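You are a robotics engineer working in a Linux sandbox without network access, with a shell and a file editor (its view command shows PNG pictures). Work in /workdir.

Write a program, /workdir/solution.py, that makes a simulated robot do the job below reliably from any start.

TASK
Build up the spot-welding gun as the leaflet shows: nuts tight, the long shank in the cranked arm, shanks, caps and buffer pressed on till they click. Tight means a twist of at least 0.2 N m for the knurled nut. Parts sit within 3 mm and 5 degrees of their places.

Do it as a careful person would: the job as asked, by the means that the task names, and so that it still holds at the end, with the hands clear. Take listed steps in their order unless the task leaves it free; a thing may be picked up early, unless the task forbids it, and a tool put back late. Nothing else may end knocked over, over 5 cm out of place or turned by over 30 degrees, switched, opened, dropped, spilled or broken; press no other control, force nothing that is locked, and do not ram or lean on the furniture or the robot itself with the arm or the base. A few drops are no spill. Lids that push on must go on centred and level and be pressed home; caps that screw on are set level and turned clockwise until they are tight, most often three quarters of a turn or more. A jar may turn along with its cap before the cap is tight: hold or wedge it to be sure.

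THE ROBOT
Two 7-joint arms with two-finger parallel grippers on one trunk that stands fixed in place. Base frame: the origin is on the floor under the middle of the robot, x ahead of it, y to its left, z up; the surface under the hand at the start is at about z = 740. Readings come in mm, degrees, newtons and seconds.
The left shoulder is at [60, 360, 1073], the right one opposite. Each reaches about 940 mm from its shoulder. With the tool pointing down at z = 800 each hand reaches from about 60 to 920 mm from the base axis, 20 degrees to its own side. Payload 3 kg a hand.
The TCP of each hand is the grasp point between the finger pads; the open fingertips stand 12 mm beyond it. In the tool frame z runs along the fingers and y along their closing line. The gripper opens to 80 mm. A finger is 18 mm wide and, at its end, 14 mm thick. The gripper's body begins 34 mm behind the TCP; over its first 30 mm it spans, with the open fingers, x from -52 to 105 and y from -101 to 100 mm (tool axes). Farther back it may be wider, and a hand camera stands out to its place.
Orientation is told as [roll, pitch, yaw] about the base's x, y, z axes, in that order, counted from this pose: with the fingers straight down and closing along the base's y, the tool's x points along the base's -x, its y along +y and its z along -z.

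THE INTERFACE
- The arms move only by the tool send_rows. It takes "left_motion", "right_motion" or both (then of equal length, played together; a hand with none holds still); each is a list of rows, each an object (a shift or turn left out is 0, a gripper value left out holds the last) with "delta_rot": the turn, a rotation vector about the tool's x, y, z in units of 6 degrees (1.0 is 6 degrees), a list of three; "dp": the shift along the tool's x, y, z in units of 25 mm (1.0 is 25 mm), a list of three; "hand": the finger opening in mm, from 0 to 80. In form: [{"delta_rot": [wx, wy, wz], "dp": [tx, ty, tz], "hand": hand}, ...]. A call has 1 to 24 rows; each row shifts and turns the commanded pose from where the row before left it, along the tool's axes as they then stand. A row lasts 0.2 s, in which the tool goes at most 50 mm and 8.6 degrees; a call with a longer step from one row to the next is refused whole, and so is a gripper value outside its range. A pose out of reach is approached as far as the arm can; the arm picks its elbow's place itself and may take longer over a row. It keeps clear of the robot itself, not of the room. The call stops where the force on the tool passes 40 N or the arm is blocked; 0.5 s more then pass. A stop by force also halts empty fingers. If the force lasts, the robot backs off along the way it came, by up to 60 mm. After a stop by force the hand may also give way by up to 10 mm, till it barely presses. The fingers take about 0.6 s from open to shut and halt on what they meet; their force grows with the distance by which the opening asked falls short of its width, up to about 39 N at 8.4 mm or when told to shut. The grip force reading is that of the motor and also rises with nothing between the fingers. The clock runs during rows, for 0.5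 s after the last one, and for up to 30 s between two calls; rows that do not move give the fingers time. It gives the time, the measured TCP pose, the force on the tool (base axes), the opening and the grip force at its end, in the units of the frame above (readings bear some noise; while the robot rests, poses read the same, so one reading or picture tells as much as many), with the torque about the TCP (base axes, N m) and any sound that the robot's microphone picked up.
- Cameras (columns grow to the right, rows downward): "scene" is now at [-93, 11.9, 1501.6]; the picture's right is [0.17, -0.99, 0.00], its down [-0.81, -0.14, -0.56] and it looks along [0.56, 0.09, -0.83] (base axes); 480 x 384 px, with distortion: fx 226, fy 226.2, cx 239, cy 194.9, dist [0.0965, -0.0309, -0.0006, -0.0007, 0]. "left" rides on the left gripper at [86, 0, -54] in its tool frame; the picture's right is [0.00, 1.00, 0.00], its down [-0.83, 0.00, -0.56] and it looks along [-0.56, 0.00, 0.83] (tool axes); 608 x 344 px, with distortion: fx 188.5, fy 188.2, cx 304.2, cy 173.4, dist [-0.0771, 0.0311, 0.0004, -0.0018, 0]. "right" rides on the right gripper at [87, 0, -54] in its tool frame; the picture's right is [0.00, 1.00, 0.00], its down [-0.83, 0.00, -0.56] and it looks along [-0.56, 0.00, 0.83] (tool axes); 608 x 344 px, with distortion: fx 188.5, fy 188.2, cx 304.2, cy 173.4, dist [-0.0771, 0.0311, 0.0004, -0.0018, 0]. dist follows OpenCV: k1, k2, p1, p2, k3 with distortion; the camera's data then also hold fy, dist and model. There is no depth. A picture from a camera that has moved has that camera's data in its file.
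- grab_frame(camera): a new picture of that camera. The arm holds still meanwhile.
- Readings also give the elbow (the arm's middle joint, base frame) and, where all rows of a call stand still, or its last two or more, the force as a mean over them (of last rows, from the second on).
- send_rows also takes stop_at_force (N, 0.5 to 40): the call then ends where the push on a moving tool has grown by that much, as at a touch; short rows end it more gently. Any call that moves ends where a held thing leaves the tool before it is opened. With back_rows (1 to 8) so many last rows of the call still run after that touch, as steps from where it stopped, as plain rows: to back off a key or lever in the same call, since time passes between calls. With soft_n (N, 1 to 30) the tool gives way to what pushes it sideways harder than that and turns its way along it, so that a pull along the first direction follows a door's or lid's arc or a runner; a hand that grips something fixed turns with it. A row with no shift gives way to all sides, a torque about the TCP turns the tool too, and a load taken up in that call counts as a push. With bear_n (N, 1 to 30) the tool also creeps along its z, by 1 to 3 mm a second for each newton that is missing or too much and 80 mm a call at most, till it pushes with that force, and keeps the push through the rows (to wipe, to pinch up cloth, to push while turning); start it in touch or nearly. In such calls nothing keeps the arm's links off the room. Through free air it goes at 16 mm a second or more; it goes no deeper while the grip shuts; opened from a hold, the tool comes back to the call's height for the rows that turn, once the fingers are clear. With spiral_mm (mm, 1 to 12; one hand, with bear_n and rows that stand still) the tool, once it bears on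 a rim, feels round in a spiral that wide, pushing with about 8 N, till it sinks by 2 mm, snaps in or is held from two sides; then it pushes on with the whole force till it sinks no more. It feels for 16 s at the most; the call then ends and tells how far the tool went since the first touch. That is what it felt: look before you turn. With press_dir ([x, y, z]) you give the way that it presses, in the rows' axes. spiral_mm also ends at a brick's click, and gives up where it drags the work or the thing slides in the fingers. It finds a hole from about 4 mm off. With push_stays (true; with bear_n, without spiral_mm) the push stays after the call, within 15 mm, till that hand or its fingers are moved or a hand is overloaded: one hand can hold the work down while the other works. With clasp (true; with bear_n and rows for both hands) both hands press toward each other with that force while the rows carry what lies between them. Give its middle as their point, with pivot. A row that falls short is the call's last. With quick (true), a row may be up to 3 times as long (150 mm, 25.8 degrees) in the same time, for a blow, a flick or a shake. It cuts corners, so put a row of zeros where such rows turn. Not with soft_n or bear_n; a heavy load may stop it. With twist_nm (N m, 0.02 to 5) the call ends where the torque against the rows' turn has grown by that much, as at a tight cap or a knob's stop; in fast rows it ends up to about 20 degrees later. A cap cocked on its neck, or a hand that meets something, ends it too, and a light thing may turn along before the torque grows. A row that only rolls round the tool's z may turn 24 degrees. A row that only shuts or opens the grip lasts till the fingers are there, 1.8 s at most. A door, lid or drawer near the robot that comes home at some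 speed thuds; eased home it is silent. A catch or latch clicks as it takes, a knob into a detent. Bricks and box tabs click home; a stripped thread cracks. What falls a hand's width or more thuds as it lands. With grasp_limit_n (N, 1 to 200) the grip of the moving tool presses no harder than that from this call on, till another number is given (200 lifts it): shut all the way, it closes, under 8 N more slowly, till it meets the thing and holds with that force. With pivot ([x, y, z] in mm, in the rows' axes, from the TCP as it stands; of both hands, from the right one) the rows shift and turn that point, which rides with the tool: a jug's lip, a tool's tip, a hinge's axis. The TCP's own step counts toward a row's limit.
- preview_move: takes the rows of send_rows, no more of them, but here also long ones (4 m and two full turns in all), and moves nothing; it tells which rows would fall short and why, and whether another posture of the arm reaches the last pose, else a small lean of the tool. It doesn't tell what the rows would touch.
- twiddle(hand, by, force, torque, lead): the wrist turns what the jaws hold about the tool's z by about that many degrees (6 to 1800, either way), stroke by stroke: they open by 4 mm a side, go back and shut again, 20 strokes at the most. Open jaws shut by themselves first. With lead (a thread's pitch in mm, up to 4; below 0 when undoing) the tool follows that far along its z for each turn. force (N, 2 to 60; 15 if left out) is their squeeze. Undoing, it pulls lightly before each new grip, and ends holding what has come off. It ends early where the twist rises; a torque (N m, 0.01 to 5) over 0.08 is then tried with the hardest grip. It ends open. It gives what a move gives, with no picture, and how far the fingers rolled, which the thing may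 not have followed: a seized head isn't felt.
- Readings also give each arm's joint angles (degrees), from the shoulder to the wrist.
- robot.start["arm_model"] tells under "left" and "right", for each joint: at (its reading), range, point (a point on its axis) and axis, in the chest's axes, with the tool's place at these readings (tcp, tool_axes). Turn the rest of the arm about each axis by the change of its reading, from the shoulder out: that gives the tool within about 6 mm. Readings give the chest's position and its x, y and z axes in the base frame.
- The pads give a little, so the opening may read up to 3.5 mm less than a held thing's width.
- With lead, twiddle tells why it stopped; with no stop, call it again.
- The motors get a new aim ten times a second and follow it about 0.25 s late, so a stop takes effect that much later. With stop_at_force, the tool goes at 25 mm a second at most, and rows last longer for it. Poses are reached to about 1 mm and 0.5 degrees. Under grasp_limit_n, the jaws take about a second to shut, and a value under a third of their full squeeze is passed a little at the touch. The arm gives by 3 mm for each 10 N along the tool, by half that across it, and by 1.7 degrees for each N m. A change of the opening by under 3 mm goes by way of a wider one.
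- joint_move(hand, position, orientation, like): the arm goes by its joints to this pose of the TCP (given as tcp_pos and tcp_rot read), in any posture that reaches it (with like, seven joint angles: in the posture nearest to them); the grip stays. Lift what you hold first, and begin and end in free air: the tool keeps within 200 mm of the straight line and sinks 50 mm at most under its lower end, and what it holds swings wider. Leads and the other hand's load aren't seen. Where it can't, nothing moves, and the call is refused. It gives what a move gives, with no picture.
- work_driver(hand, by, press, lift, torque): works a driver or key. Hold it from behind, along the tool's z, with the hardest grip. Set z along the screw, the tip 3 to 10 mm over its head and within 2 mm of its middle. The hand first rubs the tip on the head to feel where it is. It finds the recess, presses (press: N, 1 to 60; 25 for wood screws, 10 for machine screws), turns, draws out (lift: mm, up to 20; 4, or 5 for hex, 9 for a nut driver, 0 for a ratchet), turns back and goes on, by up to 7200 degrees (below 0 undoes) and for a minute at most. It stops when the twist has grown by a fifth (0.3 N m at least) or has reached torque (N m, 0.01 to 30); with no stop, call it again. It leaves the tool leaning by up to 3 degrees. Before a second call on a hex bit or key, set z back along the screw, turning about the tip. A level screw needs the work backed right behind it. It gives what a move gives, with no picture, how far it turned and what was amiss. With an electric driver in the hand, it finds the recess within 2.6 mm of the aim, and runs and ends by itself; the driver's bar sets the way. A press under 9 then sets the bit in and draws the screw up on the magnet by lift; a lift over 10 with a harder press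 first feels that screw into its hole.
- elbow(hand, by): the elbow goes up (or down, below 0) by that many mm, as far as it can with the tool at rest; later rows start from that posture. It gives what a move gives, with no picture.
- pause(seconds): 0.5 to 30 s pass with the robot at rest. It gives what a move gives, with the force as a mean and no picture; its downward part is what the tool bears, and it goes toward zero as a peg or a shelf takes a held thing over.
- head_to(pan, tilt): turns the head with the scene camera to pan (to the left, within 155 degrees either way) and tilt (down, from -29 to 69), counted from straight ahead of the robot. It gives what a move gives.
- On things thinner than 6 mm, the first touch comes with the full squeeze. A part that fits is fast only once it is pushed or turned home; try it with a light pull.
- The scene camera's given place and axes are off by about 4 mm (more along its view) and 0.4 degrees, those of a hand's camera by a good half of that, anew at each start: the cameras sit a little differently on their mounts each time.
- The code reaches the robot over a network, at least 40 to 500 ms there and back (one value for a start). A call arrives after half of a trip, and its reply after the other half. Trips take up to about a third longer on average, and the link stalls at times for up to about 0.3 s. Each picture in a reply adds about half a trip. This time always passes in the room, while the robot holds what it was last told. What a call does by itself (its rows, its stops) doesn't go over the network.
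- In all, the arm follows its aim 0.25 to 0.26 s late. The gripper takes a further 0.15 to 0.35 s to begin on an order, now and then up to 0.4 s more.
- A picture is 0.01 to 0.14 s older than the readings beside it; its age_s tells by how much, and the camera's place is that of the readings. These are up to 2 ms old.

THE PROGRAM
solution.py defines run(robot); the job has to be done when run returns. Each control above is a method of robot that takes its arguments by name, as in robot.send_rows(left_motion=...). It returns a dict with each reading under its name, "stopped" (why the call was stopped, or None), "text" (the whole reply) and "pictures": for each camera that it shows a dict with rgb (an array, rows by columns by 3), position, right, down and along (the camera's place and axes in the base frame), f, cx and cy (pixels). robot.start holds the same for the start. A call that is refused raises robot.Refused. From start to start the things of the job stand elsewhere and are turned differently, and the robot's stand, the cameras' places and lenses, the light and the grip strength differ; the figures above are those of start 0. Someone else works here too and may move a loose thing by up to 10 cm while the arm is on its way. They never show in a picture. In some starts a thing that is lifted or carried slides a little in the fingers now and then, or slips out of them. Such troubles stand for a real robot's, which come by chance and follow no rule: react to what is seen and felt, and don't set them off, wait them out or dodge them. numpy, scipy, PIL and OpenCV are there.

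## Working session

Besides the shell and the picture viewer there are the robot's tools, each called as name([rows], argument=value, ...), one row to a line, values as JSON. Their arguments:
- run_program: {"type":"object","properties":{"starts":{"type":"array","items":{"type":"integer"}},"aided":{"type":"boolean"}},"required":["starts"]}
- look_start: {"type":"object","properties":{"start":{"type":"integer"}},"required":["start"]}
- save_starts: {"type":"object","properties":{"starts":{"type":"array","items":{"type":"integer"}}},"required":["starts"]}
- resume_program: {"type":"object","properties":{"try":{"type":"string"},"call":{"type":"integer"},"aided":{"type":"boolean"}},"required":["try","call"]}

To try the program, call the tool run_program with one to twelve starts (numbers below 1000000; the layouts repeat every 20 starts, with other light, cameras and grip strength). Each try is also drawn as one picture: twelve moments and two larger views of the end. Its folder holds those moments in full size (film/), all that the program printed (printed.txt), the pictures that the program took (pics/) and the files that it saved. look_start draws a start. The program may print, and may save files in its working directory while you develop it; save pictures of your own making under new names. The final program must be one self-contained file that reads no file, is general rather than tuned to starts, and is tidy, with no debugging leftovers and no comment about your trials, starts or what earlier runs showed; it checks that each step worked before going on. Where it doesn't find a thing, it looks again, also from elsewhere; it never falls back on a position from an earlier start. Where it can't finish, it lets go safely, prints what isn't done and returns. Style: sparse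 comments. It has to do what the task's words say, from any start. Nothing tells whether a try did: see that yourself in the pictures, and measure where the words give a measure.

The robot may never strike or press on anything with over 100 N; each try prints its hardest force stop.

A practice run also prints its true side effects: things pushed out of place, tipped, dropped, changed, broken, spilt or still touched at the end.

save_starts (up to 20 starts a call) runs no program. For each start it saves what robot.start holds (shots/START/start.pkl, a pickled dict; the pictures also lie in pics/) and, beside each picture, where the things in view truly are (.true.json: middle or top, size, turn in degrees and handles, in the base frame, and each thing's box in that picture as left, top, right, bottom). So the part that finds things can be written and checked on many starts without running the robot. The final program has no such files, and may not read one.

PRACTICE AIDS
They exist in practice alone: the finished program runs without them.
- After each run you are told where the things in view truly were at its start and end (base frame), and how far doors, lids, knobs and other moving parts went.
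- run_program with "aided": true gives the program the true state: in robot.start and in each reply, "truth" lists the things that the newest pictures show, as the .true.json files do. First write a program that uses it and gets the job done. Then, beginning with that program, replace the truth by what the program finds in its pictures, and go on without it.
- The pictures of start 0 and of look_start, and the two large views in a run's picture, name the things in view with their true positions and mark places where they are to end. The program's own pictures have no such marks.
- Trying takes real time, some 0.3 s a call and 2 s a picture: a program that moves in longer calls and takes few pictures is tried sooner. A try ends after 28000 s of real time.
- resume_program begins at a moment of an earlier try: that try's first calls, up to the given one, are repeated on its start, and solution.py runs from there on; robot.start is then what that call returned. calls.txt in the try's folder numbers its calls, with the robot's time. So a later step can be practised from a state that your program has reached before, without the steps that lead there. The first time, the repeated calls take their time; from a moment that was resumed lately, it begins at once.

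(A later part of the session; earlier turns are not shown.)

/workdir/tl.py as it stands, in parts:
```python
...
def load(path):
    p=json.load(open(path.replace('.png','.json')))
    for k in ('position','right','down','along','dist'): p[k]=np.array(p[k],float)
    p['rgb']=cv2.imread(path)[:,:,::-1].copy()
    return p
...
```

```bash
cd /workdir && python lg.py 017_start41 18,19 i | cut -c1-200; echo; python lg.py 017_start44 18,19 i | cut -c1-200
```

```text
STEP 18 cap t4250.3 pic209
 choose 1.4 fit L0/0 y0 cap [551.9 -150.6 756.5] t89 0s
  approach p210 q0.56 off [0.5 -0.3 -0.0] 1.4 
  take gap 15.2/16.0 q0.64 
  register p212 host [-6.5 -100.0 35.0] -0.0  <T[0.2 -0.4 -0.1] t0 y0>
  hold p212 True [0.0 0.0 0.0] [0.0 0.0 0.0] 
    . at [-0.8 0.2 15.5] F [-1.0 -0.5 0.2] 
    . at [-0.9 -0.0 11.1] F [1.7 0.7 -1.0] 
    . at [-0.3 -0.5 9.5] F [1.8 -0.1 -0.6] 
    . at [-0.2 -0.6 8.6] F [0.5 1.4 -0.5] 
    . at [0.2 -0.1 7.6] F [-0.0 1.1 0.3] 
    . at [-0.1 -0.1 5.2] F [1.3 2.1 -1.0] 
    . at [0.1 0.5 4.0] F [1.4 0.4 -0.0] 
    . at [-0.1 0.1 3.5] F [-0.0 2.2 -0.1] 
    . at [-0.2 0.1 3.2] F [2.3 2.0 1.9] 
    . at [0.0 0.3 3.1] F [0.5 0.9 3.5] 
    . at [-0.1 0.1 3.1] F [1.0 1.6 2.1] 
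    . at [-0.2 0.1 3.1] F [1.6 1.3 3.3] 
    . at [-0.3 0.3 3.1] F [0.9 0.3 3.3] 
    . at [0.1 0.4 3.1] F [0.7 0.8 2.0] 
    . at [0.1 0.4 3.1] F [0.5 0.3 4.3] 
    . at [0.2 0.7 3.4] F [-1.3 -2.1 0.0] 
    . at [0.1 0.7 3.4] F [-1.5 -3.4 1.4] 
    . at [0.0 0.7 3.3] F [1.4 -0.1 3.3] 
    . at [-0.0 0.8 3.3] F [1.2 -2.5 1.4] 
  push calls 19 at [-0.0 0.8 3.3] drop 0 misses  [] pitch 0
  register p213 host [-6.2 -99.9 35.0] 0.1  <T[0.2 -0.0 -0.1] t0 y-0>
  pinch 3:60.6* 200:73.2 ['snap']
  fast ['snap']
STEP 19 cap t4322.5 pic213
 choose 2.0 fit L0/0 y0 cap [550.0 -197.7 756.4] t89 0s
  approach p214 q0.61 off [0.2 -0.2 -0.0] 0.1 
  take gap 15.3/16.0 q0.62 
  register p216 host [0.0 0.0 35.0] -0.0  <T[-0.7 0.0 -0.1] t0 y0>
  hold p216 True [0.0 0.0 0.0] [0.0 0.0 0.0] 
    . at [0.2 -0.1 17.1] F [0.2 -0.1 -0.1] 
    . at [-0.2 -0.1 10.9] F [-0.7 1.1 -0.8] 
    . at [-0.4 0.6 9.6] F [-0.5 0.3 -0.6] 
    . at [0.6 -0.3 8.2] F [-0.4 1.1 0.1] 
    . at [-0.5 -0.0 6.6] F [-1.0 0.5 -0.7] 
    . at [0.5 -0.3 5.5] F [-0.6 0.8 0.0] 
    . at [-0.2 0.4 3.4] F [1.1 1.4 -0.6] 
    . at [-0.2 0.4 3.6] F [0.7 1.5 -1.0] 
    . at [-0.2 0.5 2.9] F [2.5 1.7 0.2] 
    . at [0.0 0.6 1.8] F [0.4 -0.4 0.5] 
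    . at [0.1 0.8 1.1] F [0.2 0.2 0.4] 
    . at [0.1 0.8 0.6] F [0.1 -0.4 1.8] 
    . at [0.5 1.1 0.1] F [-0.9 -0.2 2.3] 
    . at [0.6 0.9 -0.9] F [-1.7 -0.1 2.9] 
    . at [0.7 0.8 -1.3] F [-1.9 0.2 1.1] 
    . at [0.6 0.8 -2.1] F [-0.4 -1.0 3.4] 
    . at [0.4 0.6 -3.0] F [-0.5 -0.5 4.4] 
    . at [0.4 0.5 -3.3] F [0.2 -0.5 3.7] 
    . at [0.4 0.6 -3.5] F [-0.7 -0.4 3.2] 
    . at [0.2 0.6 -3.7] F [-0.2 1.3 1.6] 
    . at [0.2 0.4 -2.3] F [-0.5 2.0 -0.7] 
    . at [0.2 0.9 -1.9] F [0.1 -0.9 -0.9] 
  push calls 22 at [0.2 0.9 -1.9] drop 0 misses  [] pitch 0
  register p217 host [0.5 0.4 35.0] -1.1  <T[-0.6 0.1 -0.1] t0 y0>
  pinch 3:74.7 6:74.3 9:74.1 12:72.9* 200:80.0 ['snap']
  fast ['snap']

STEP 18 cap t1862.4 pic106
 choose 1.6 fit L0/0 y7 cap [379.9 -287.8 755.6] t89 0s
  approach p107 q0.61 off [1.3 0.1 0.0] 1.8 
  take gap 14.7/16.0 q0.64 
  register p109 host [-6.3 -100.0 35.0] 0.0  <T[0.1 -0.5 0.7] t0 y0>
  hold p109 True [0.0 0.0 0.0] [0.0 0.0 0.0] 
    . at [-0.1 -0.6 17.1] F [1.3 0.7 -0.9] 
    . at [-0.2 0.3 11.5] F [-0.4 -1.3 0.5] 
    . at [-0.1 -0.1 10.8] F [-0.4 -0.3 1.5] 
    . at [-0.1 0.0 9.7] F [-0.2 -0.6 1.7] 
    . at [0.9 -0.2 8.3] F [0.4 -0.8 1.3] 
    . at [0.3 0.2 7.7] F [2.9 1.1 1.7] 
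    . at [0.4 -0.1 5.5] F [1.4 0.7 0.9] 
    . at [0.5 -0.1 5.0] F [0.2 0.4 2.7] 
    . at [0.5 0.6 4.8] F [-1.1 -2.4 4.2] 
    . at [0.6 0.5 4.7] F [0.1 0.2 7.6] 
    . at [0.4 0.6 4.5] F [4.3 -1.2 10.1] 
    . at [-1.5 -0.2 7.3] F [0.2 -0.8 1.7] ['pop']
    . at [-0.1 -0.7 6.1] F [-0.3 -0.6 0.9] ['pop']
    . at [-0.7 0.2 4.8] F [1.5 -0.6 3.6] ['pop']
    . at [0.2 -0.1 4.6] F [1.6 0.1 5.2] ['pop', 'snap']
    . at [0.2 -0.1 4.6] F [1.0 0.4 3.5] ['pop', 'snap']
    . at [0.2 -0.1 4.6] F [2.3 0.3 5.0] ['pop', 'snap']
    . at [0.7 -0.3 4.8] F [-0.4 0.4 1.2] ['pop', 'snap']
 !push calls 18 at [0.7 -0.3 4.8] drop 0 misses [0.4 0.6] ['pop', 'snap'] pitch 0
  register p110 host [-5.8 -99.6 35.0] 0.0  <T[-0.2 0.0 0.7] t0 y0>
  pinch 3:60.8* 200:72.7 ['pop', 'snap', 'snap', 'pop']
 !reseat short shank 4:15.7 200:14.7 ['pop', 'snap', 'snap', 'pop', 'snap']
  fast ['pop', 'snap', 'snap', 'pop', 'snap']
STEP 19 cap t1976.8 pic110
 choose 2.7 fit L0/-5 y8 cap [384.3 -334.7 755.6] t89 0s
  approach p111 q0.72 off [0.7 -0.1 0.0] 0.2 
  take gap 14.9/16.0 q0.67 
  register p113 host [0.1 0.0 35.0] 0.0  <T[0.3 -1.2 0.7] t0 y0>
  hold p113 True [0.0 0.0 0.0] [0.0 0.0 0.0] 
    . at [-0.5 0.2 16.9] F [0.4 0.2 0.0] 
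    . at [0.5 -0.2 11.2] F [-1.0 -0.5 1.0] 
    . at [0.3 -0.0 10.5] F [-0.4 0.6 0.3] 
    . at [-0.9 -0.0 10.4] F [-0.1 -0.4 0.1] 
    . at [0.2 0.5 7.8] F [-0.3 -0.3 0.1] 
    . at [0.2 -0.4 6.8] F [0.0 0.4 0.0] 
    . at [0.1 -0.2 4.7] F [-0.4 -1.1 -0.0] 
    . at [0.2 0.1 3.5] F [-2.5 2.9 0.5] 
    . at [0.2 0.4 1.6] F [-1.4 0.6 -0.1] 
    . at [-0.1 0.2 0.8] F [0.0 2.1 0.6] 
    . at [-0.1 0.2 0.8] F [0.4 1.4 -0.5] 
    . at [-0.2 0.5 -0.7] F [-0.7 -0.3 0.2] 
    . at [0.3 0.7 -1.0] F [-0.8 -0.7 2.7] 
    . at [0.2 1.0 -1.5] F [0.0 -0.7 2.4] 
    . at [-0.5 0.6 -2.0] F [0.9 1.2 4.6] 
    . at [-0.5 0.5 -2.4] F [0.4 0.3 3.1] 
    . at [0.2 0.6 -2.4] F [0.2 0.5 0.3] 
  push calls 17 at [0.2 0.6 -2.4] drop 0 misses  [] pitch 0
  register p114 host [0.5 -0.3 35.0] -0.6  <T[0.7 -0.5 0.7] t0 y-0>
  pinch 3:73.1* 200:80.0 ['snap', 'pop']
 !reseat long shank 4:15.4 200:14.4 ['snap', 'pop']
  register p115 host [0.4 -0.1 35.0] -1.5  <T[0.3 -0.2 0.7] t0 y-0>
  pinch 3:73.5 6:73.5 9:73.5 12:73.6 15:73.3 18:73.3 200:79.9 ['snap', 'pop']
 !reseat long shank 4:15.5 200:14.8* ['snap', 'pop', 'pop', 'snap']
  register p116 host [0.3 0.1 35.0] -1.2  <T[-0.5 -0.4 0.7] t0 y0>
  pinch 3:74.4 6:73.5* 200:79.9 ['snap', 'pop', 'pop', 'snap', 'snap', 'pop']
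 !reseat short shank 4:15.7 200:14.7 ['snap', 'pop', 'pop', 'snap', 'snap', 'pop', 'pop', 'snap']
  register p117 host [0.0 0.1 35.0] -0.2  <T[-0.1 -0.1 0.7] t0 y0>
  pinch 3:73.2 6:73.2 9:73.2 12:73.1 15:73.1 18:72.6 200:80.1 ['snap', 'pop', 'pop', 'snap', 'snap', 'pop', 'pop', 'snap']
 !reseat long shank 4:15.6 200:14.5 ['snap', 'pop', 'pop', 'snap', 'snap', 'pop', 'pop', 'snap', 'snap']
  register p118 host [0.2 0.1 35.0] -0.3  <T[-0.4 -0.9 0.7] t0 y0>
  pinch 3:73.4 200:80.1 ['snap', 'pop', 'pop', 'snap', 'snap', 'pop', 'pop', 'snap', 'snap']
  fast ['snap', 'pop', 'pop', 'snap', 'snap', 'pop', 'pop', 'snap', 'snap']
```

```bash
cd /workdir && ls start0/pics runs/017_start41 | head -40; ls v | head -50
```

```text
runs/017_start41:
calls.txt
film
film.png
items.pkl
log.txt
p001.pkl
p002.pkl
p003.pkl
p004.pkl
p005.pkl
p006.pkl
p007.pkl
p008.pkl
p009.pkl
p010.pkl
p011.pkl
p012.pkl
p013.pkl
p014.pkl
p015.pkl
p016.pkl
p017.pkl
p018.pkl
p019.pkl
p020.pkl
p021.pkl
p022.pkl
p023.pkl
p024.pkl
p025.pkl
p026.pkl
p027.pkl
p028.pkl
p029.pkl
p030.pkl
p031.pkl
p032.pkl
p033.pkl
p034.pkl
009_start2.png
009_start7.png
a.png
b.png
c.png
leaf0.png
leaf1.png
leaf2.png
m0.png
m1.png
```

```bash
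cd /workdir && for s in 40 46 48 50 51; do echo "=== $s"; python lg.py 017_start$s 19 i | cut -c1-160 | head -48; done
```

```text
=== 40
STEP 19 cap t2009.0 pic128
 choose 2.1 fit R0/0 y3 cap [480.8 -308.2 756.1] t89 0s
  approach p129 q0.64 off [0.2 -1.4 -0.0] 0.6 
  take gap 14.9/16.0 q0.67 
  register p131 host [-0.2 0.0 35.0] 0.0  <T[0.4 -0.9 0.2] t0 y-1>
  hold p131 True [-0.1 -0.0 0.3] [-0.0 -7.8 -0.0] 
  register p132 host [-0.0 0.0 35.0] 0.0  <T[0.4 -0.8 0.2] t0 y-1>
  hold p132 True [0.0 0.0 0.0] [0.0 0.0 0.0] 
    . at [0.3 0.5 16.5] F [-0.2 0.2 0.2] 
    . at [-1.3 0.8 10.1] F [-0.1 -0.2 -0.8] 
    . at [0.5 -0.4 9.3] F [0.0 0.4 -0.5] 
    . at [0.2 -0.1 7.7] F [-0.3 -0.0 -0.9] 
    . at [0.3 0.2 5.8] F [0.8 1.3 -0.2] 
    . at [0.1 0.5 5.0] F [-0.1 -0.2 -0.9] 
    . at [-0.0 0.5 3.9] F [0.0 0.2 -1.1] 
    . at [0.4 0.0 3.1] F [0.7 1.3 -0.1] 
    . at [0.6 0.2 0.4] F [1.9 3.3 0.4] 
    . at [0.5 0.4 0.2] F [2.9 1.0 -0.3] 
    . at [0.5 0.6 -0.4] F [0.5 0.9 0.8] 
    . at [0.6 0.7 -0.7] F [-0.6 -0.1 0.1] 
    . at [0.3 0.6 -1.5] F [1.8 -0.4 1.6] 
    . at [0.2 0.7 -2.0] F [4.1 -1.7 1.9] 
    . at [0.3 0.6 -2.3] F [1.5 0.5 2.3] 
    . at [0.1 0.5 -2.9] F [2.6 0.6 3.2] 
    . at [0.1 0.7 -3.4] F [1.0 0.0 2.9] 
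    . at [0.1 0.7 -3.9] F [0.9 0.7 3.9] 
    . at [0.2 0.5 -3.8] F [0.6 2.1 1.7] 
    . at [0.2 0.5 -3.8] F [1.4 1.8 2.3] 
    . at [2.1 0.4 -3.7] F [-0.4 1.1 -0.4] ['pop']
  push calls 21 at [2.1 0.4 -3.7] drop 0 misses  ['pop'] pitch 8
  register p133 host [-0.5 -0.2 35.0] -1.2  <T[-1.2 -0.7 0.2] t0 y-1>
 !pinch failed 3:63.0 200:79.7 ['pop']
 !search cap [482.0 264.1 775.0]
 !review 3 last p136 forgot [] found ['cap [472.3 265.8 751.2] t180'] missing []
 !not fast ['pop']
 choose 21.2 relay R-10/0 y0 cap [472.3 265.8 751.2] t180 10s
  elbow sag 101
  approach p137 q0.47 off [2.3 0.9 0.0] 0.0 
  take gap 14.7/16.0 q0.00 
 !set_down
 !search cap [301.6 1.6 749.5]
  elbow sag 74
 !review 3 last p141 forgot [] found ['cap [298.8 4.6 748.0] t89'] missing []
 choose 2.6 fit L0/-5 y-237 cap [298.8 4.6 748.0] t89 0s
  approach p142 q0.77 off [-0.2 -0.7 0.0] -0.3 
  take gap 14.8/16.0 q0.57 
  register p144 host [-1.0 -0.2 35.0] -1.2  <T[-3.2 0.9 0.2] t0 y1>
  hold p144 True [0.0 0.0 0.0] [0.0 0.0 0.0] 
=== 46
STEP 19 cap t1961.1 pic115
 choose 3.2 fit L0/-5 y1 cap [461.4 -311.8 756.3] t89 0s
  approach p116 q0.67 off [0.6 0.4 0.0] 2.4 
  take gap 14.9/16.0 q0.69 
  register p118 host [0.1 0.0 35.0] -0.0  <T[1.6 1.3 -0.2] t0 y-1>
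  hold p118 True [0.0 0.0 0.0] [0.0 0.0 0.0] 
    . at [0.1 0.0 16.0] F [0.1 -0.2 0.9] 
    . at [1.0 0.2 10.3] F [0.1 -0.3 0.3] 
    . at [0.8 -0.6 9.3] F [-1.0 0.0 -0.8] 
    . at [-0.3 -0.4 8.3] F [-1.2 0.0 -0.7] 
    . at [-0.5 0.3 6.4] F [-0.7 0.9 -0.5] 
    . at [0.2 -0.1 5.5] F [-0.1 0.2 -0.5] 
    . at [-0.1 0.3 4.1] F [-0.2 0.1 -0.6] 
    . at [0.0 -0.6 2.8] F [0.0 0.3 -0.7] 
    . at [-0.1 -0.1 1.8] F [-1.5 -0.7 0.1] 
    . at [-0.3 0.3 0.8] F [-0.2 -0.6 -1.1] 
    . at [-0.2 0.4 -0.2] F [0.1 -0.2 -1.3] 
    . at [-0.2 0.3 -0.3] F [-0.0 2.7 1.1] 
    . at [-0.3 0.4 -1.6] F [-1.0 1.7 -0.6] 
    . at [-0.3 -0.7 -2.9] F [-1.2 0.2 -0.9] ['pop']
    . at [-0.4 0.9 -4.0] F [-0.5 0.2 1.3] ['pop']
    . at [-0.5 0.8 -4.2] F [0.7 1.0 2.5] ['pop', 'snap']
    . at [-0.4 0.9 -4.3] F [-0.1 0.7 2.5] ['pop', 'snap']
    . at [-0.3 1.1 -4.3] F [0.4 0.1 1.0] ['pop', 'snap']
  push calls 18 at [-0.3 1.1 -4.3] drop 0 misses  ['pop', 'snap'] pitch 0
  register p119 host [-0.1 0.2 35.0] -1.4  <T[-0.6 0.8 -0.2] t0 y0>
  pinch 3:73.6* 200:80.2 ['pop', 'snap', 'snap', 'pop']
  elbow sag 79
 !reseat long shank 4:15.6 200:14.5 ['pop', 'snap', 'snap', 'pop']
  register p120 host [-0.1 0.3 35.0] -2.2  <T[-0.9 1.2 -0.2] t0 y0>
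  pinch 3:73.9 6:73.7 9:73.3 12:73.5 15:73.4 18:73.3 200:80.0 ['pop', 'snap', 'snap', 'pop']
 !reseat long shank 4:15.2 200:15.2 ['pop', 'snap', 'snap', 'pop']
  register p121 host [-0.6 0.2 35.0] -2.7  <T[-0.6 1.1 -0.2] t0 y-0>
  pinch 3:73.8 6:73.3 9:73.2 12:73.3 15:73.2 18:73.3 200:79.9 ['pop', 'snap', 'snap', 'pop']
 !reseat short shank 4:15.5 200:15.2 ['pop', 'snap', 'snap', 'pop', 'pop', 'snap']
  register p122 host [-0.4 0.5 35.0] -2.2  <T[-1.0 0.9 -0.2] t0 y0>
  pinch 3:73.6 6:73.5 9:73.3 12:73.2 15:73.0 18:73.0 200:80.1 ['pop', 'snap', 'snap', 'pop', 'pop', 'snap']
 !reseat long shank 4:15.9 200:15.0 ['pop', 'snap', 'snap', 'pop', 'pop', 'snap']
  register p123 host [-0.6 0.2 35.0] -3.4  <T[-0.4 1.4 -0.2] t0 y-1>
  pinch 3:73.6 6:73.5 9:73.4 12:73.3 15:73.3 18:73.2 200:80.1 ['pop', 'snap', 'snap', 'pop', 'pop', 'snap']
 !search cap [531.9 263.0 775.0]
 !review 3 last p126 forgot [] found ['cap [595.9 263.3 791.1] t82'] missing []
 !not fast ['pop', 'snap', 'snap', 'pop', 'pop', 'snap']
 choose 38.9 drag left [10.8 10.4] True cap [595.9 263.3 791.1] t82 5s
  approach p127 q0.73 off [-0.0 -0.1 0.0] 2.3 
  slid [2.3 1.6 0.0] of [10.8 10.4 0.0]
 !search cap [598.2 264.9 775.0]
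 !review 3 last p130 forgot [] found [] missing ['cap']
=== 48
STEP 19 cap t2413.7 pic139
 choose 2.0 fit L0/0 y-187 cap [518.3 -153.3 756.9] t89 0s
  approach p140 q0.70 off [0.8 2.7 0.0] 0.7 
  take gap 14.8/16.0 q0.63 
  register p142 host [0.1 0.0 35.0] -0.0  <T[-0.9 -1.0 -0.5] t0 y0>
  hold p142 True [0.0 0.0 0.0] [0.0 0.0 0.0] 
    . at [0.0 -0.1 16.4] F [-0.2 0.5 -0.5] 
    . at [-0.2 0.1 11.1] F [0.0 -0.7 -0.2] 
    . at [0.0 0.5 9.6] F [0.7 -0.6 -0.5] 
    . at [0.0 1.0 7.8] F [0.3 -0.1 0.5] 
    . at [0.0 -0.3 7.0] F [-0.1 0.6 0.5] 
    . at [0.3 0.2 5.9] F [1.0 -0.9 0.1] 
    . at [-0.3 0.2 4.0] F [1.6 1.5 1.4] 
    . at [-0.3 0.1 3.6] F [1.9 1.5 0.5] 
    . at [-0.1 -0.1 2.7] F [1.5 3.2 1.6] 
    . at [0.0 0.6 1.4] F [0.7 0.7 2.1] 
    . at [0.1 0.7 0.1] F [1.8 1.6 1.3] 
    . at [0.1 1.1 -0.7] F [0.3 -0.1 0.3] 
    . at [0.1 1.3 -1.9] F [1.1 -1.3 -0.6] 
    . at [0.1 1.3 -1.8] F [0.9 -1.2 -0.5] 
    . at [0.6 1.3 -3.3] F [0.1 0.5 0.3] 
    . at [0.8 1.1 -3.5] F [0.1 0.7 -0.4] 
    . at [0.2 1.3 -4.6] F [1.1 0.9 0.4] 
    . at [0.0 1.2 -4.9] F [1.1 2.1 0.9] 
    . at [0.0 1.0 -5.6] F [1.3 1.2 2.4] 
    . at [0.1 1.1 -6.3] F [1.2 2.0 1.4] 
    . at [0.4 1.3 -6.9] F [0.2 1.0 1.8] 
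    . at [0.9 1.9 -8.3] F [-0.0 1.9 2.2] 
    . at [0.5 2.0 -9.3] F [0.9 1.0 2.3] 
 !push failed calls 23 at [0.5 2.0 -9.3] drop 0 misses  [] pitch 0
  register p143 host [0.3 0.0 35.0] -0.0  <T[3.1 -1.8 -0.5] t0 y-2>
  hold p143 True [0.0 0.0 0.0] [0.0 0.0 0.0] 
    . at [-0.1 0.5 15.9] F [0.0 -0.3 0.1] 
    . at [0.6 -0.3 10.7] F [1.0 -1.1 0.5] 
    . at [0.4 0.1 9.8] F [0.8 -0.3 -0.1] 
    . at [0.6 -0.8 7.5] F [0.7 -1.1 1.0] 
    . at [0.3 -0.6 6.7] F [1.4 -0.8 0.8] 
    . at [-0.8 -0.3 5.9] F [0.1 -0.6 1.0] 
    . at [-0.7 -0.9 4.0] F [-0.3 -0.2 -0.1] 
    . at [0.5 -0.6 3.1] F [-0.3 -0.6 -0.4] 
    . at [-0.8 0.1 1.7] F [1.2 0.4 0.6] 
    . at [0.4 -0.4 1.6] F [1.2 -0.5 0.5] 
    . at [0.4 -0.8 0.5] F [0.9 -0.4 -0.0] 
    . at [0.9 -0.7 -0.1] F [0.7 0.1 -1.1] 
    . at [-0.1 -0.2 -1.1] F [0.1 0.5 0.6] 
    . at [0.5 -0.6 -2.2] F [0.8 -0.5 1.2] 
    . at [1.2 -1.4 -3.8] F [-0.1 -0.5 2.6] 
    . at [1.3 -0.1 -3.7] F [1.0 -0.8 0.2] 
=== 50
STEP 19 cap t2275.8 pic136
 choose 1.5 fit L0/0 y0 cap [549.3 -148.5 756.4] t89 0s
  approach p137 q0.69 off [0.6 0.6 0.0] 0.2 
  take gap 15.4/16.0 q0.63 
  register p139 host [-0.4 0.0 35.0] 0.0  <T[-0.7 0.1 -0.2] t0 y0>
  hold p139 True [-0.0 0.1 -0.3] [-0.0 -7.6 -0.0] 
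  register p140 host [-0.4 0.0 35.0] 0.0  <T[-0.7 0.1 -0.2] t0 y0>
  hold p140 True [0.0 0.0 0.0] [0.0 0.0 0.0] 
    . at [-0.1 0.4 15.9] F [-0.4 -0.3 0.2] 
    . at [-0.4 -0.9 10.9] F [0.3 0.2 0.3] 
    . at [-0.3 -0.2 10.0] F [-0.0 -0.6 1.7] 
    . at [-0.4 0.2 8.3] F [-0.3 -0.9 0.4] 
    . at [0.8 -0.7 7.4] F [0.6 -0.0 1.4] 
    . at [0.8 0.0 5.3] F [0.3 0.2 0.9] 
    . at [0.9 0.3 4.4] F [1.0 -0.0 0.9] 
    . at [1.0 1.0 2.8] F [0.9 -0.4 0.3] 
    . at [0.4 0.9 1.4] F [2.4 1.8 0.4] 
    . at [0.4 0.7 1.4] F [2.6 1.1 1.0] 
    . at [0.3 0.3 0.5] F [1.4 1.3 0.1] 
    . at [-0.0 0.5 -1.3] F [1.6 1.9 0.8] 
    . at [0.2 0.4 -2.3] F [2.1 2.1 1.1] 
    . at [0.2 0.3 -2.5] F [1.5 2.5 0.6] 
    . at [0.5 0.7 -3.4] F [1.5 0.6 1.4] 
    . at [0.3 0.9 -4.6] F [1.6 0.9 3.0] 
    . at [0.3 1.1 -5.7] F [1.0 -0.0 1.6] 
    . at [0.3 1.2 -5.8] F [1.4 0.3 2.0] 
    . at [0.3 1.1 -6.5] F [1.1 2.4 1.4] 
    . at [0.5 1.3 -7.1] F [0.9 1.7 2.6] 
    . at [0.7 2.2 -8.9] F [-1.7 0.5 2.0] 
    . at [1.6 1.0 -9.0] F [-0.6 -0.6 1.6] ['pop']
 !push failed calls 22 at [1.6 1.0 -9.0] drop 0 misses  ['pop'] pitch 8
  register p141 host [-0.1 0.0 35.0] 0.0  <T[4.3 -0.7 -0.2] t0 y-2>
  hold p141 True [0.0 0.0 0.0] [0.0 0.0 0.0] 
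    . at [0.4 -0.6 16.2] F [1.7 0.1 -0.2] ['pop']
    . at [-0.4 0.0 11.0] F [-2.1 -0.5 0.4] ['pop']
    . at [0.1 0.4 9.5] F [-1.1 -1.0 1.1] ['pop']
    . at [-0.1 0.8 8.5] F [-1.3 -0.9 1.1] ['pop']
    . at [-1.1 -0.5 7.2] F [-1.5 -0.4 1.1] ['pop']
    . at [-0.0 -0.1 6.0] F [-2.1 -0.3 1.4] ['pop']
    . at [-0.1 -0.9 4.9] F [-2.5 -1.0 1.4] ['pop']
    . at [-1.4 -0.2 3.0] F [-1.2 -1.4 0.9] ['pop']
    . at [-0.4 0.2 2.1] F [-1.3 0.2 2.2] ['pop']
    . at [-1.5 -0.7 0.9] F [-1.4 -0.0 1.5] ['pop']
    . at [-1.9 0.0 -0.0] F [-1.9 -0.2 2.4] ['pop']
    . at [-2.8 -0.2 -0.3] F [-1.8 -0.1 0.5] ['pop']
    . at [-3.3 -0.4 -0.9] F [-0.7 -0.1 1.9] ['pop']
    . at [-3.2 -0.1 -1.9] F [-0.5 -0.5 1.5] ['pop']
    . at [-2.2 0.4 -2.9] F [-1.0 -1.5 0.6] ['pop']
=== 51
STEP 19 cap t2256.1 pic131
 choose 1.6 fit L0/0 y0 cap [380.0 -252.1 755.9] t89 0s
  approach p132 q0.68 off [0.6 -0.6 0.0] -0.7 
  take gap 14.8/16.0 q0.76 
  register p134 host [0.4 0.0 35.0] 0.0  <T[2.5 0.6 0.1] t0 y-1>
  hold p134 True [0.0 0.0 0.0] [0.0 0.0 0.0] 
    . at [0.2 -0.3 16.3] F [-0.3 0.1 0.7] 
    . at [-0.1 -0.1 10.4] F [0.3 0.3 1.5] 
    . at [-0.3 -0.1 9.5] F [-0.4 0.6 0.8] 
    . at [-0.2 0.2 8.3] F [-0.8 0.2 -0.5] 
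    . at [-0.4 0.2 7.0] F [-0.1 0.1 -0.3] 
    . at [-0.5 0.2 6.0] F [0.3 1.1 0.9] 
    . at [0.4 -0.1 4.3] F [-0.6 1.1 0.5] 
    . at [0.2 0.1 2.8] F [-0.4 0.7 0.4] 
    . at [0.1 0.2 2.0] F [-0.3 -0.3 0.3] 
    . at [0.0 0.2 1.5] F [1.3 1.6 1.2] 
    . at [-0.2 0.3 0.8] F [0.6 3.6 2.9] 
    . at [-0.4 0.9 0.1] F [0.9 2.7 1.1] 
    . at [-0.2 1.0 -1.4] F [0.6 4.6 0.8] 
    . at [-0.1 1.3 -2.8] F [0.2 2.3 0.1] 
    . at [0.6 1.4 -3.9] F [-1.0 1.3 0.7] 
    . at [0.6 1.4 -3.9] F [-0.9 1.9 0.5] 
    . at [0.4 1.7 -4.6] F [-0.6 -0.1 1.6] 
    . at [0.1 1.3 -4.9] F [0.8 2.1 3.8] 
    . at [-0.1 1.5 -5.1] F [-0.2 0.7 3.1] 
    . at [-0.1 1.4 -5.2] F [1.1 0.7 2.3] 
    . at [0.4 1.5 -5.1] F [-0.1 0.6 1.0] 
  push calls 21 at [0.4 1.5 -5.1] drop 0 misses  [] pitch 0
  register p135 host [0.0 0.2 35.0] -1.7  <T[-0.3 1.1 0.1] t0 y-0>
  pinch 3:74.4 6:74.4 9:73.2* 200:79.9 ['snap', 'pop']
 !reseat long shank 4:15.6 200:14.5* ['snap', 'pop', 'pop', 'snap']
  register p136 host [0.0 0.2 35.0] -1.3  <T[0.4 0.9 0.1] t0 y0>
 !pinch failed 3:59.5 200:80.2 ['snap', 'pop', 'pop', 'snap']
 !search cap [480.9 312.7 775.0]
 !review 3 last p139 forgot [] found ['cap [467.8 313.1 751.2] t180'] missing []
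 !not fast ['snap', 'pop', 'pop', 'snap']
 choose 23.3 relay L0/0 y-39 cap [467.8 313.1 751.2] t180 9s
  approach p140 q0.69 off [0.0 0.3 0.0] 0.0 
  take gap 14.7/16.0 q0.63 
 !set_down
 !search cap [300.2 0.3 758.8]
  elbow sag 106
 !review 3 last p144 forgot [] found ['cap [298.9 -2.6 747.9] t89'] missing []
 choose 1.6 fit L17/0 y-115 cap [298.9 -2.6 747.9] t89 0s
  approach p145 q0.56 off [0.6 -0.1 -0.0] 6.2 
  take gap 14.8/16.0 q0.53 
  register p147 host [-0.6 0.2 35.0] -1.3  <T[-2.6 2.3 0.1] t0 y2>
  hold p147 True [0.0 0.0 0.0] [0.0 0.0 0.0] 
```

View /workdir/v/leaf2.png

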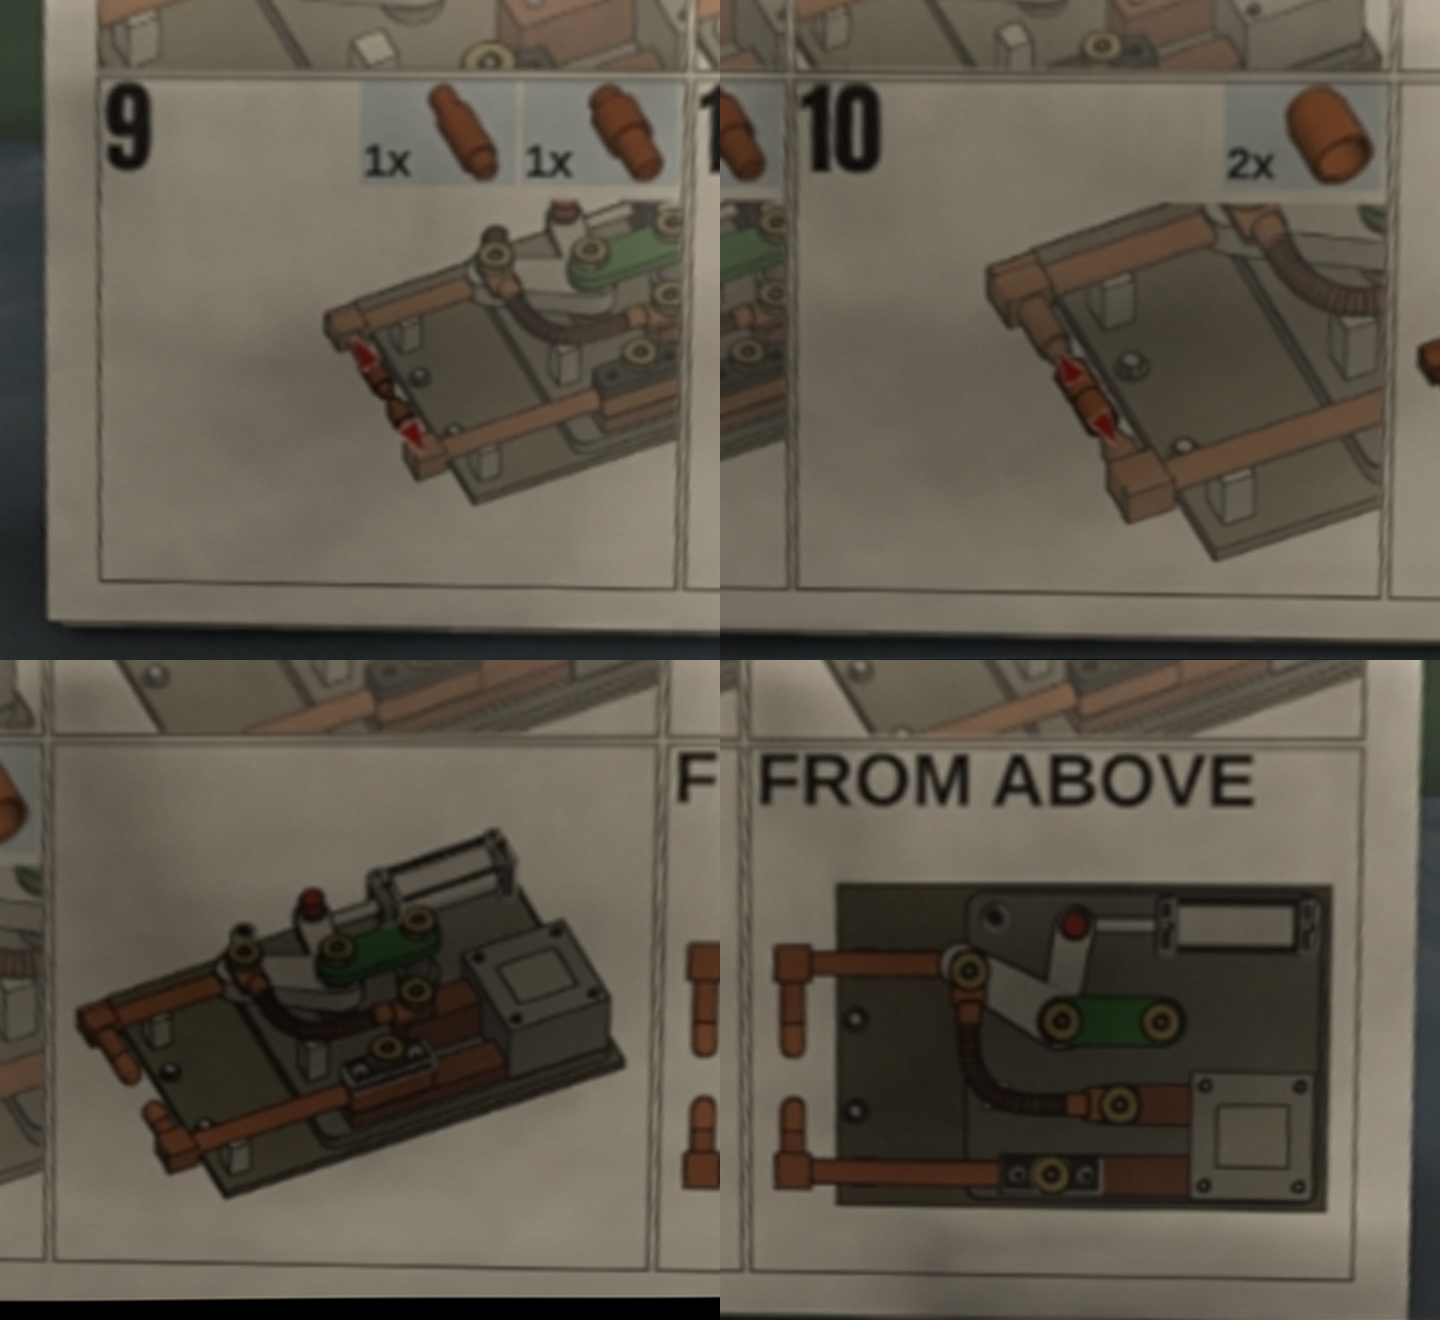

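```bash
cd /workdir && cat dev.py | head -60; python - <<'E'
import pickle
d=pickle.load(open('runs/017_start46/p120.pkl','rb'))
for t in d['truth']:
    if any(w in t['name'] for w in ('cap','shank','crank')): print(t)
E
```

```text
import glob as _g,pickle,json,sys,time
for _f in sorted(_g.glob('/workdir/src/[a-y]_*.py')): exec(compile(open(_f).read(),_f,'exec'))
from tl import load,save,sheet,zoom,gam,pk,grid
np.set_printoptions(precision=2,suppress=True,linewidth=170)
def overlay(view,items,s=4,box=None,others=(),g=0.7,pad=14):
    pts=[]
    for shape,T in items:
        idx=seen_edges(view,shape,T,others,5000); pts.append(view.project(apply(T,shape.P[idx])))
    allp=np.vstack(pts)
    if box is None:
        if not len(allp): return np.zeros((10,10,3),np.uint8)
        box=np.r_[np.maximum(allp.min(0)-pad,0),np.minimum(allp.max(0)+pad,view.size)].astype(int)
    im=gam(zoom(np.clip(view.img,0,255).astype(np.uint8),s,list(box)),g)
    for k,uv in enumerate(pts):
        for p in (uv-box[:2]+.5)*s-.5: cv2.circle(im,(int(p[0]*8),int(p[1]*8)),8,[(0,255,0),(0,255,255),(255,0,255),(255,255,0)][k%4],-1,cv2.LINE_AA,3)
    return im
def lastrun(): return sorted(_g.glob('/workdir/runs/0*'))[-1].split('/')[-1]
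def kept(run,i):
    tag,d,gap,items=pk(run,i); v=View.__new__(View); v.__dict__.update(d); v.img=v.img.astype(np.float32)
    v.masks=[(hand_shape(round(gap)+1),v.tool)]; return tag,v,items
def show(run,ids=None,cols=4,s=3,box=(224,130,384,290),name='v/a.png'):
    ids=ids or range(1,1+len(_g.glob(f'/workdir/runs/{run}/p[0-9]*.pkl'))); ims=[];lab=[]
    for i in ids:
        tag,v,items=kept(run,i); ims.append(overlay(v,[(SHAPES[n],T) for n,T in items],s,np.array(box))); lab.append(f'{i} {tag}')
    sheet(ims,cols,name,lab)
class FakeArm:
    def __init__(s,n): s.name=n; s.mount=np.eye(4); s.bias=np.zeros(3); s.balance=None
def rec(run,i,raw=False):
    d=pickle.load(open(f'/workdir/runs/{run}/p{i:03d}.pkl','rb')); pic=dict(d['pic']); pic['rgb']=cv2.imdecode(pic['rgb'],1)
    pic['position']=np.array(pic['position'])+d['bias']
    v=View(pic,d['mount']); v.tool=d['tool']; v.gap=d['gap']; v.masks=[(hand_shape(round(d['gap'])+1),v.tool)]; v.hand=d['arm']; v.balance=d['balance']; v.number=i
    return v
def npics(run): return len(_g.glob(f'/workdir/runs/{run}/p[0-9]*.pkl'))
def restore(run,i):
    "the bench as the program knew it at picture i (0: after the survey)"
    d=pickle.load(open(f'/workdir/runs/{run}/survey.pkl','rb')) if not i else pickle.load(open(f'/workdir/runs/{run}/p{i:03d}.pkl','rb'))['bench']
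    b=Bench(d['gun'],d['tray'],d['leaflet']); b.outline=Solid(d['outline'],edges=False); b.parts=[]; b.load=d.get('load')
    for n,T,_,f in d['parts']:
        p=Part(n,T); b.parts.append(p)
        if f: p.step=min((s for s in STEPS if s.name==n),key=lambda s:norm((b.gun@({'gun':np.eye(4),'straight arm':STEPS[0].seat,'cranked arm':STEPS[6].seat}[s.host])@s.seat-T)[:3,3]))
    return b
def shots(run,ids,s=3,cols=4,box=None,name='v/a.png',g=0.7,size=(160,140),plain=False):
    "crops with the poses that the program fitted"
    I=pickle.load(open(f'/workdir/runs/{run}/items.pkl','rb')); ims=[]
    for i in ids:
        v=rec(run,i); it=I.get(i,[])[-2:]
        if it: v.T=it[-1][2]
        c=v.project(apply(it[-1][1],SHAPES[it[-1][0]].centre)) if it else v.size/2
        lo=np.clip(c-np.array(size)/2,0,v.size-size).astype(int); bx=np.array(box) if box else np.r_[lo,lo+size]
        ims.append(overlay(v,[(SHAPES[n],T) for n,T,_ in it],s,bx,g=g) if it and not plain else gam(zoom(np.clip(v.img,0,255).astype(np.uint8),s,list(bx)),g))
    sheet(ims,cols,name,[str(i) for i in ids])
{'name': 'cranked moving arm', 'centre': [577.0, 172.0, 795.0], 'size': [208.0, 94.0, 40.0], 'yaw': -92.0, 'tilt': 0, 'foot_top_z': [775.0, 815.0]}
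```

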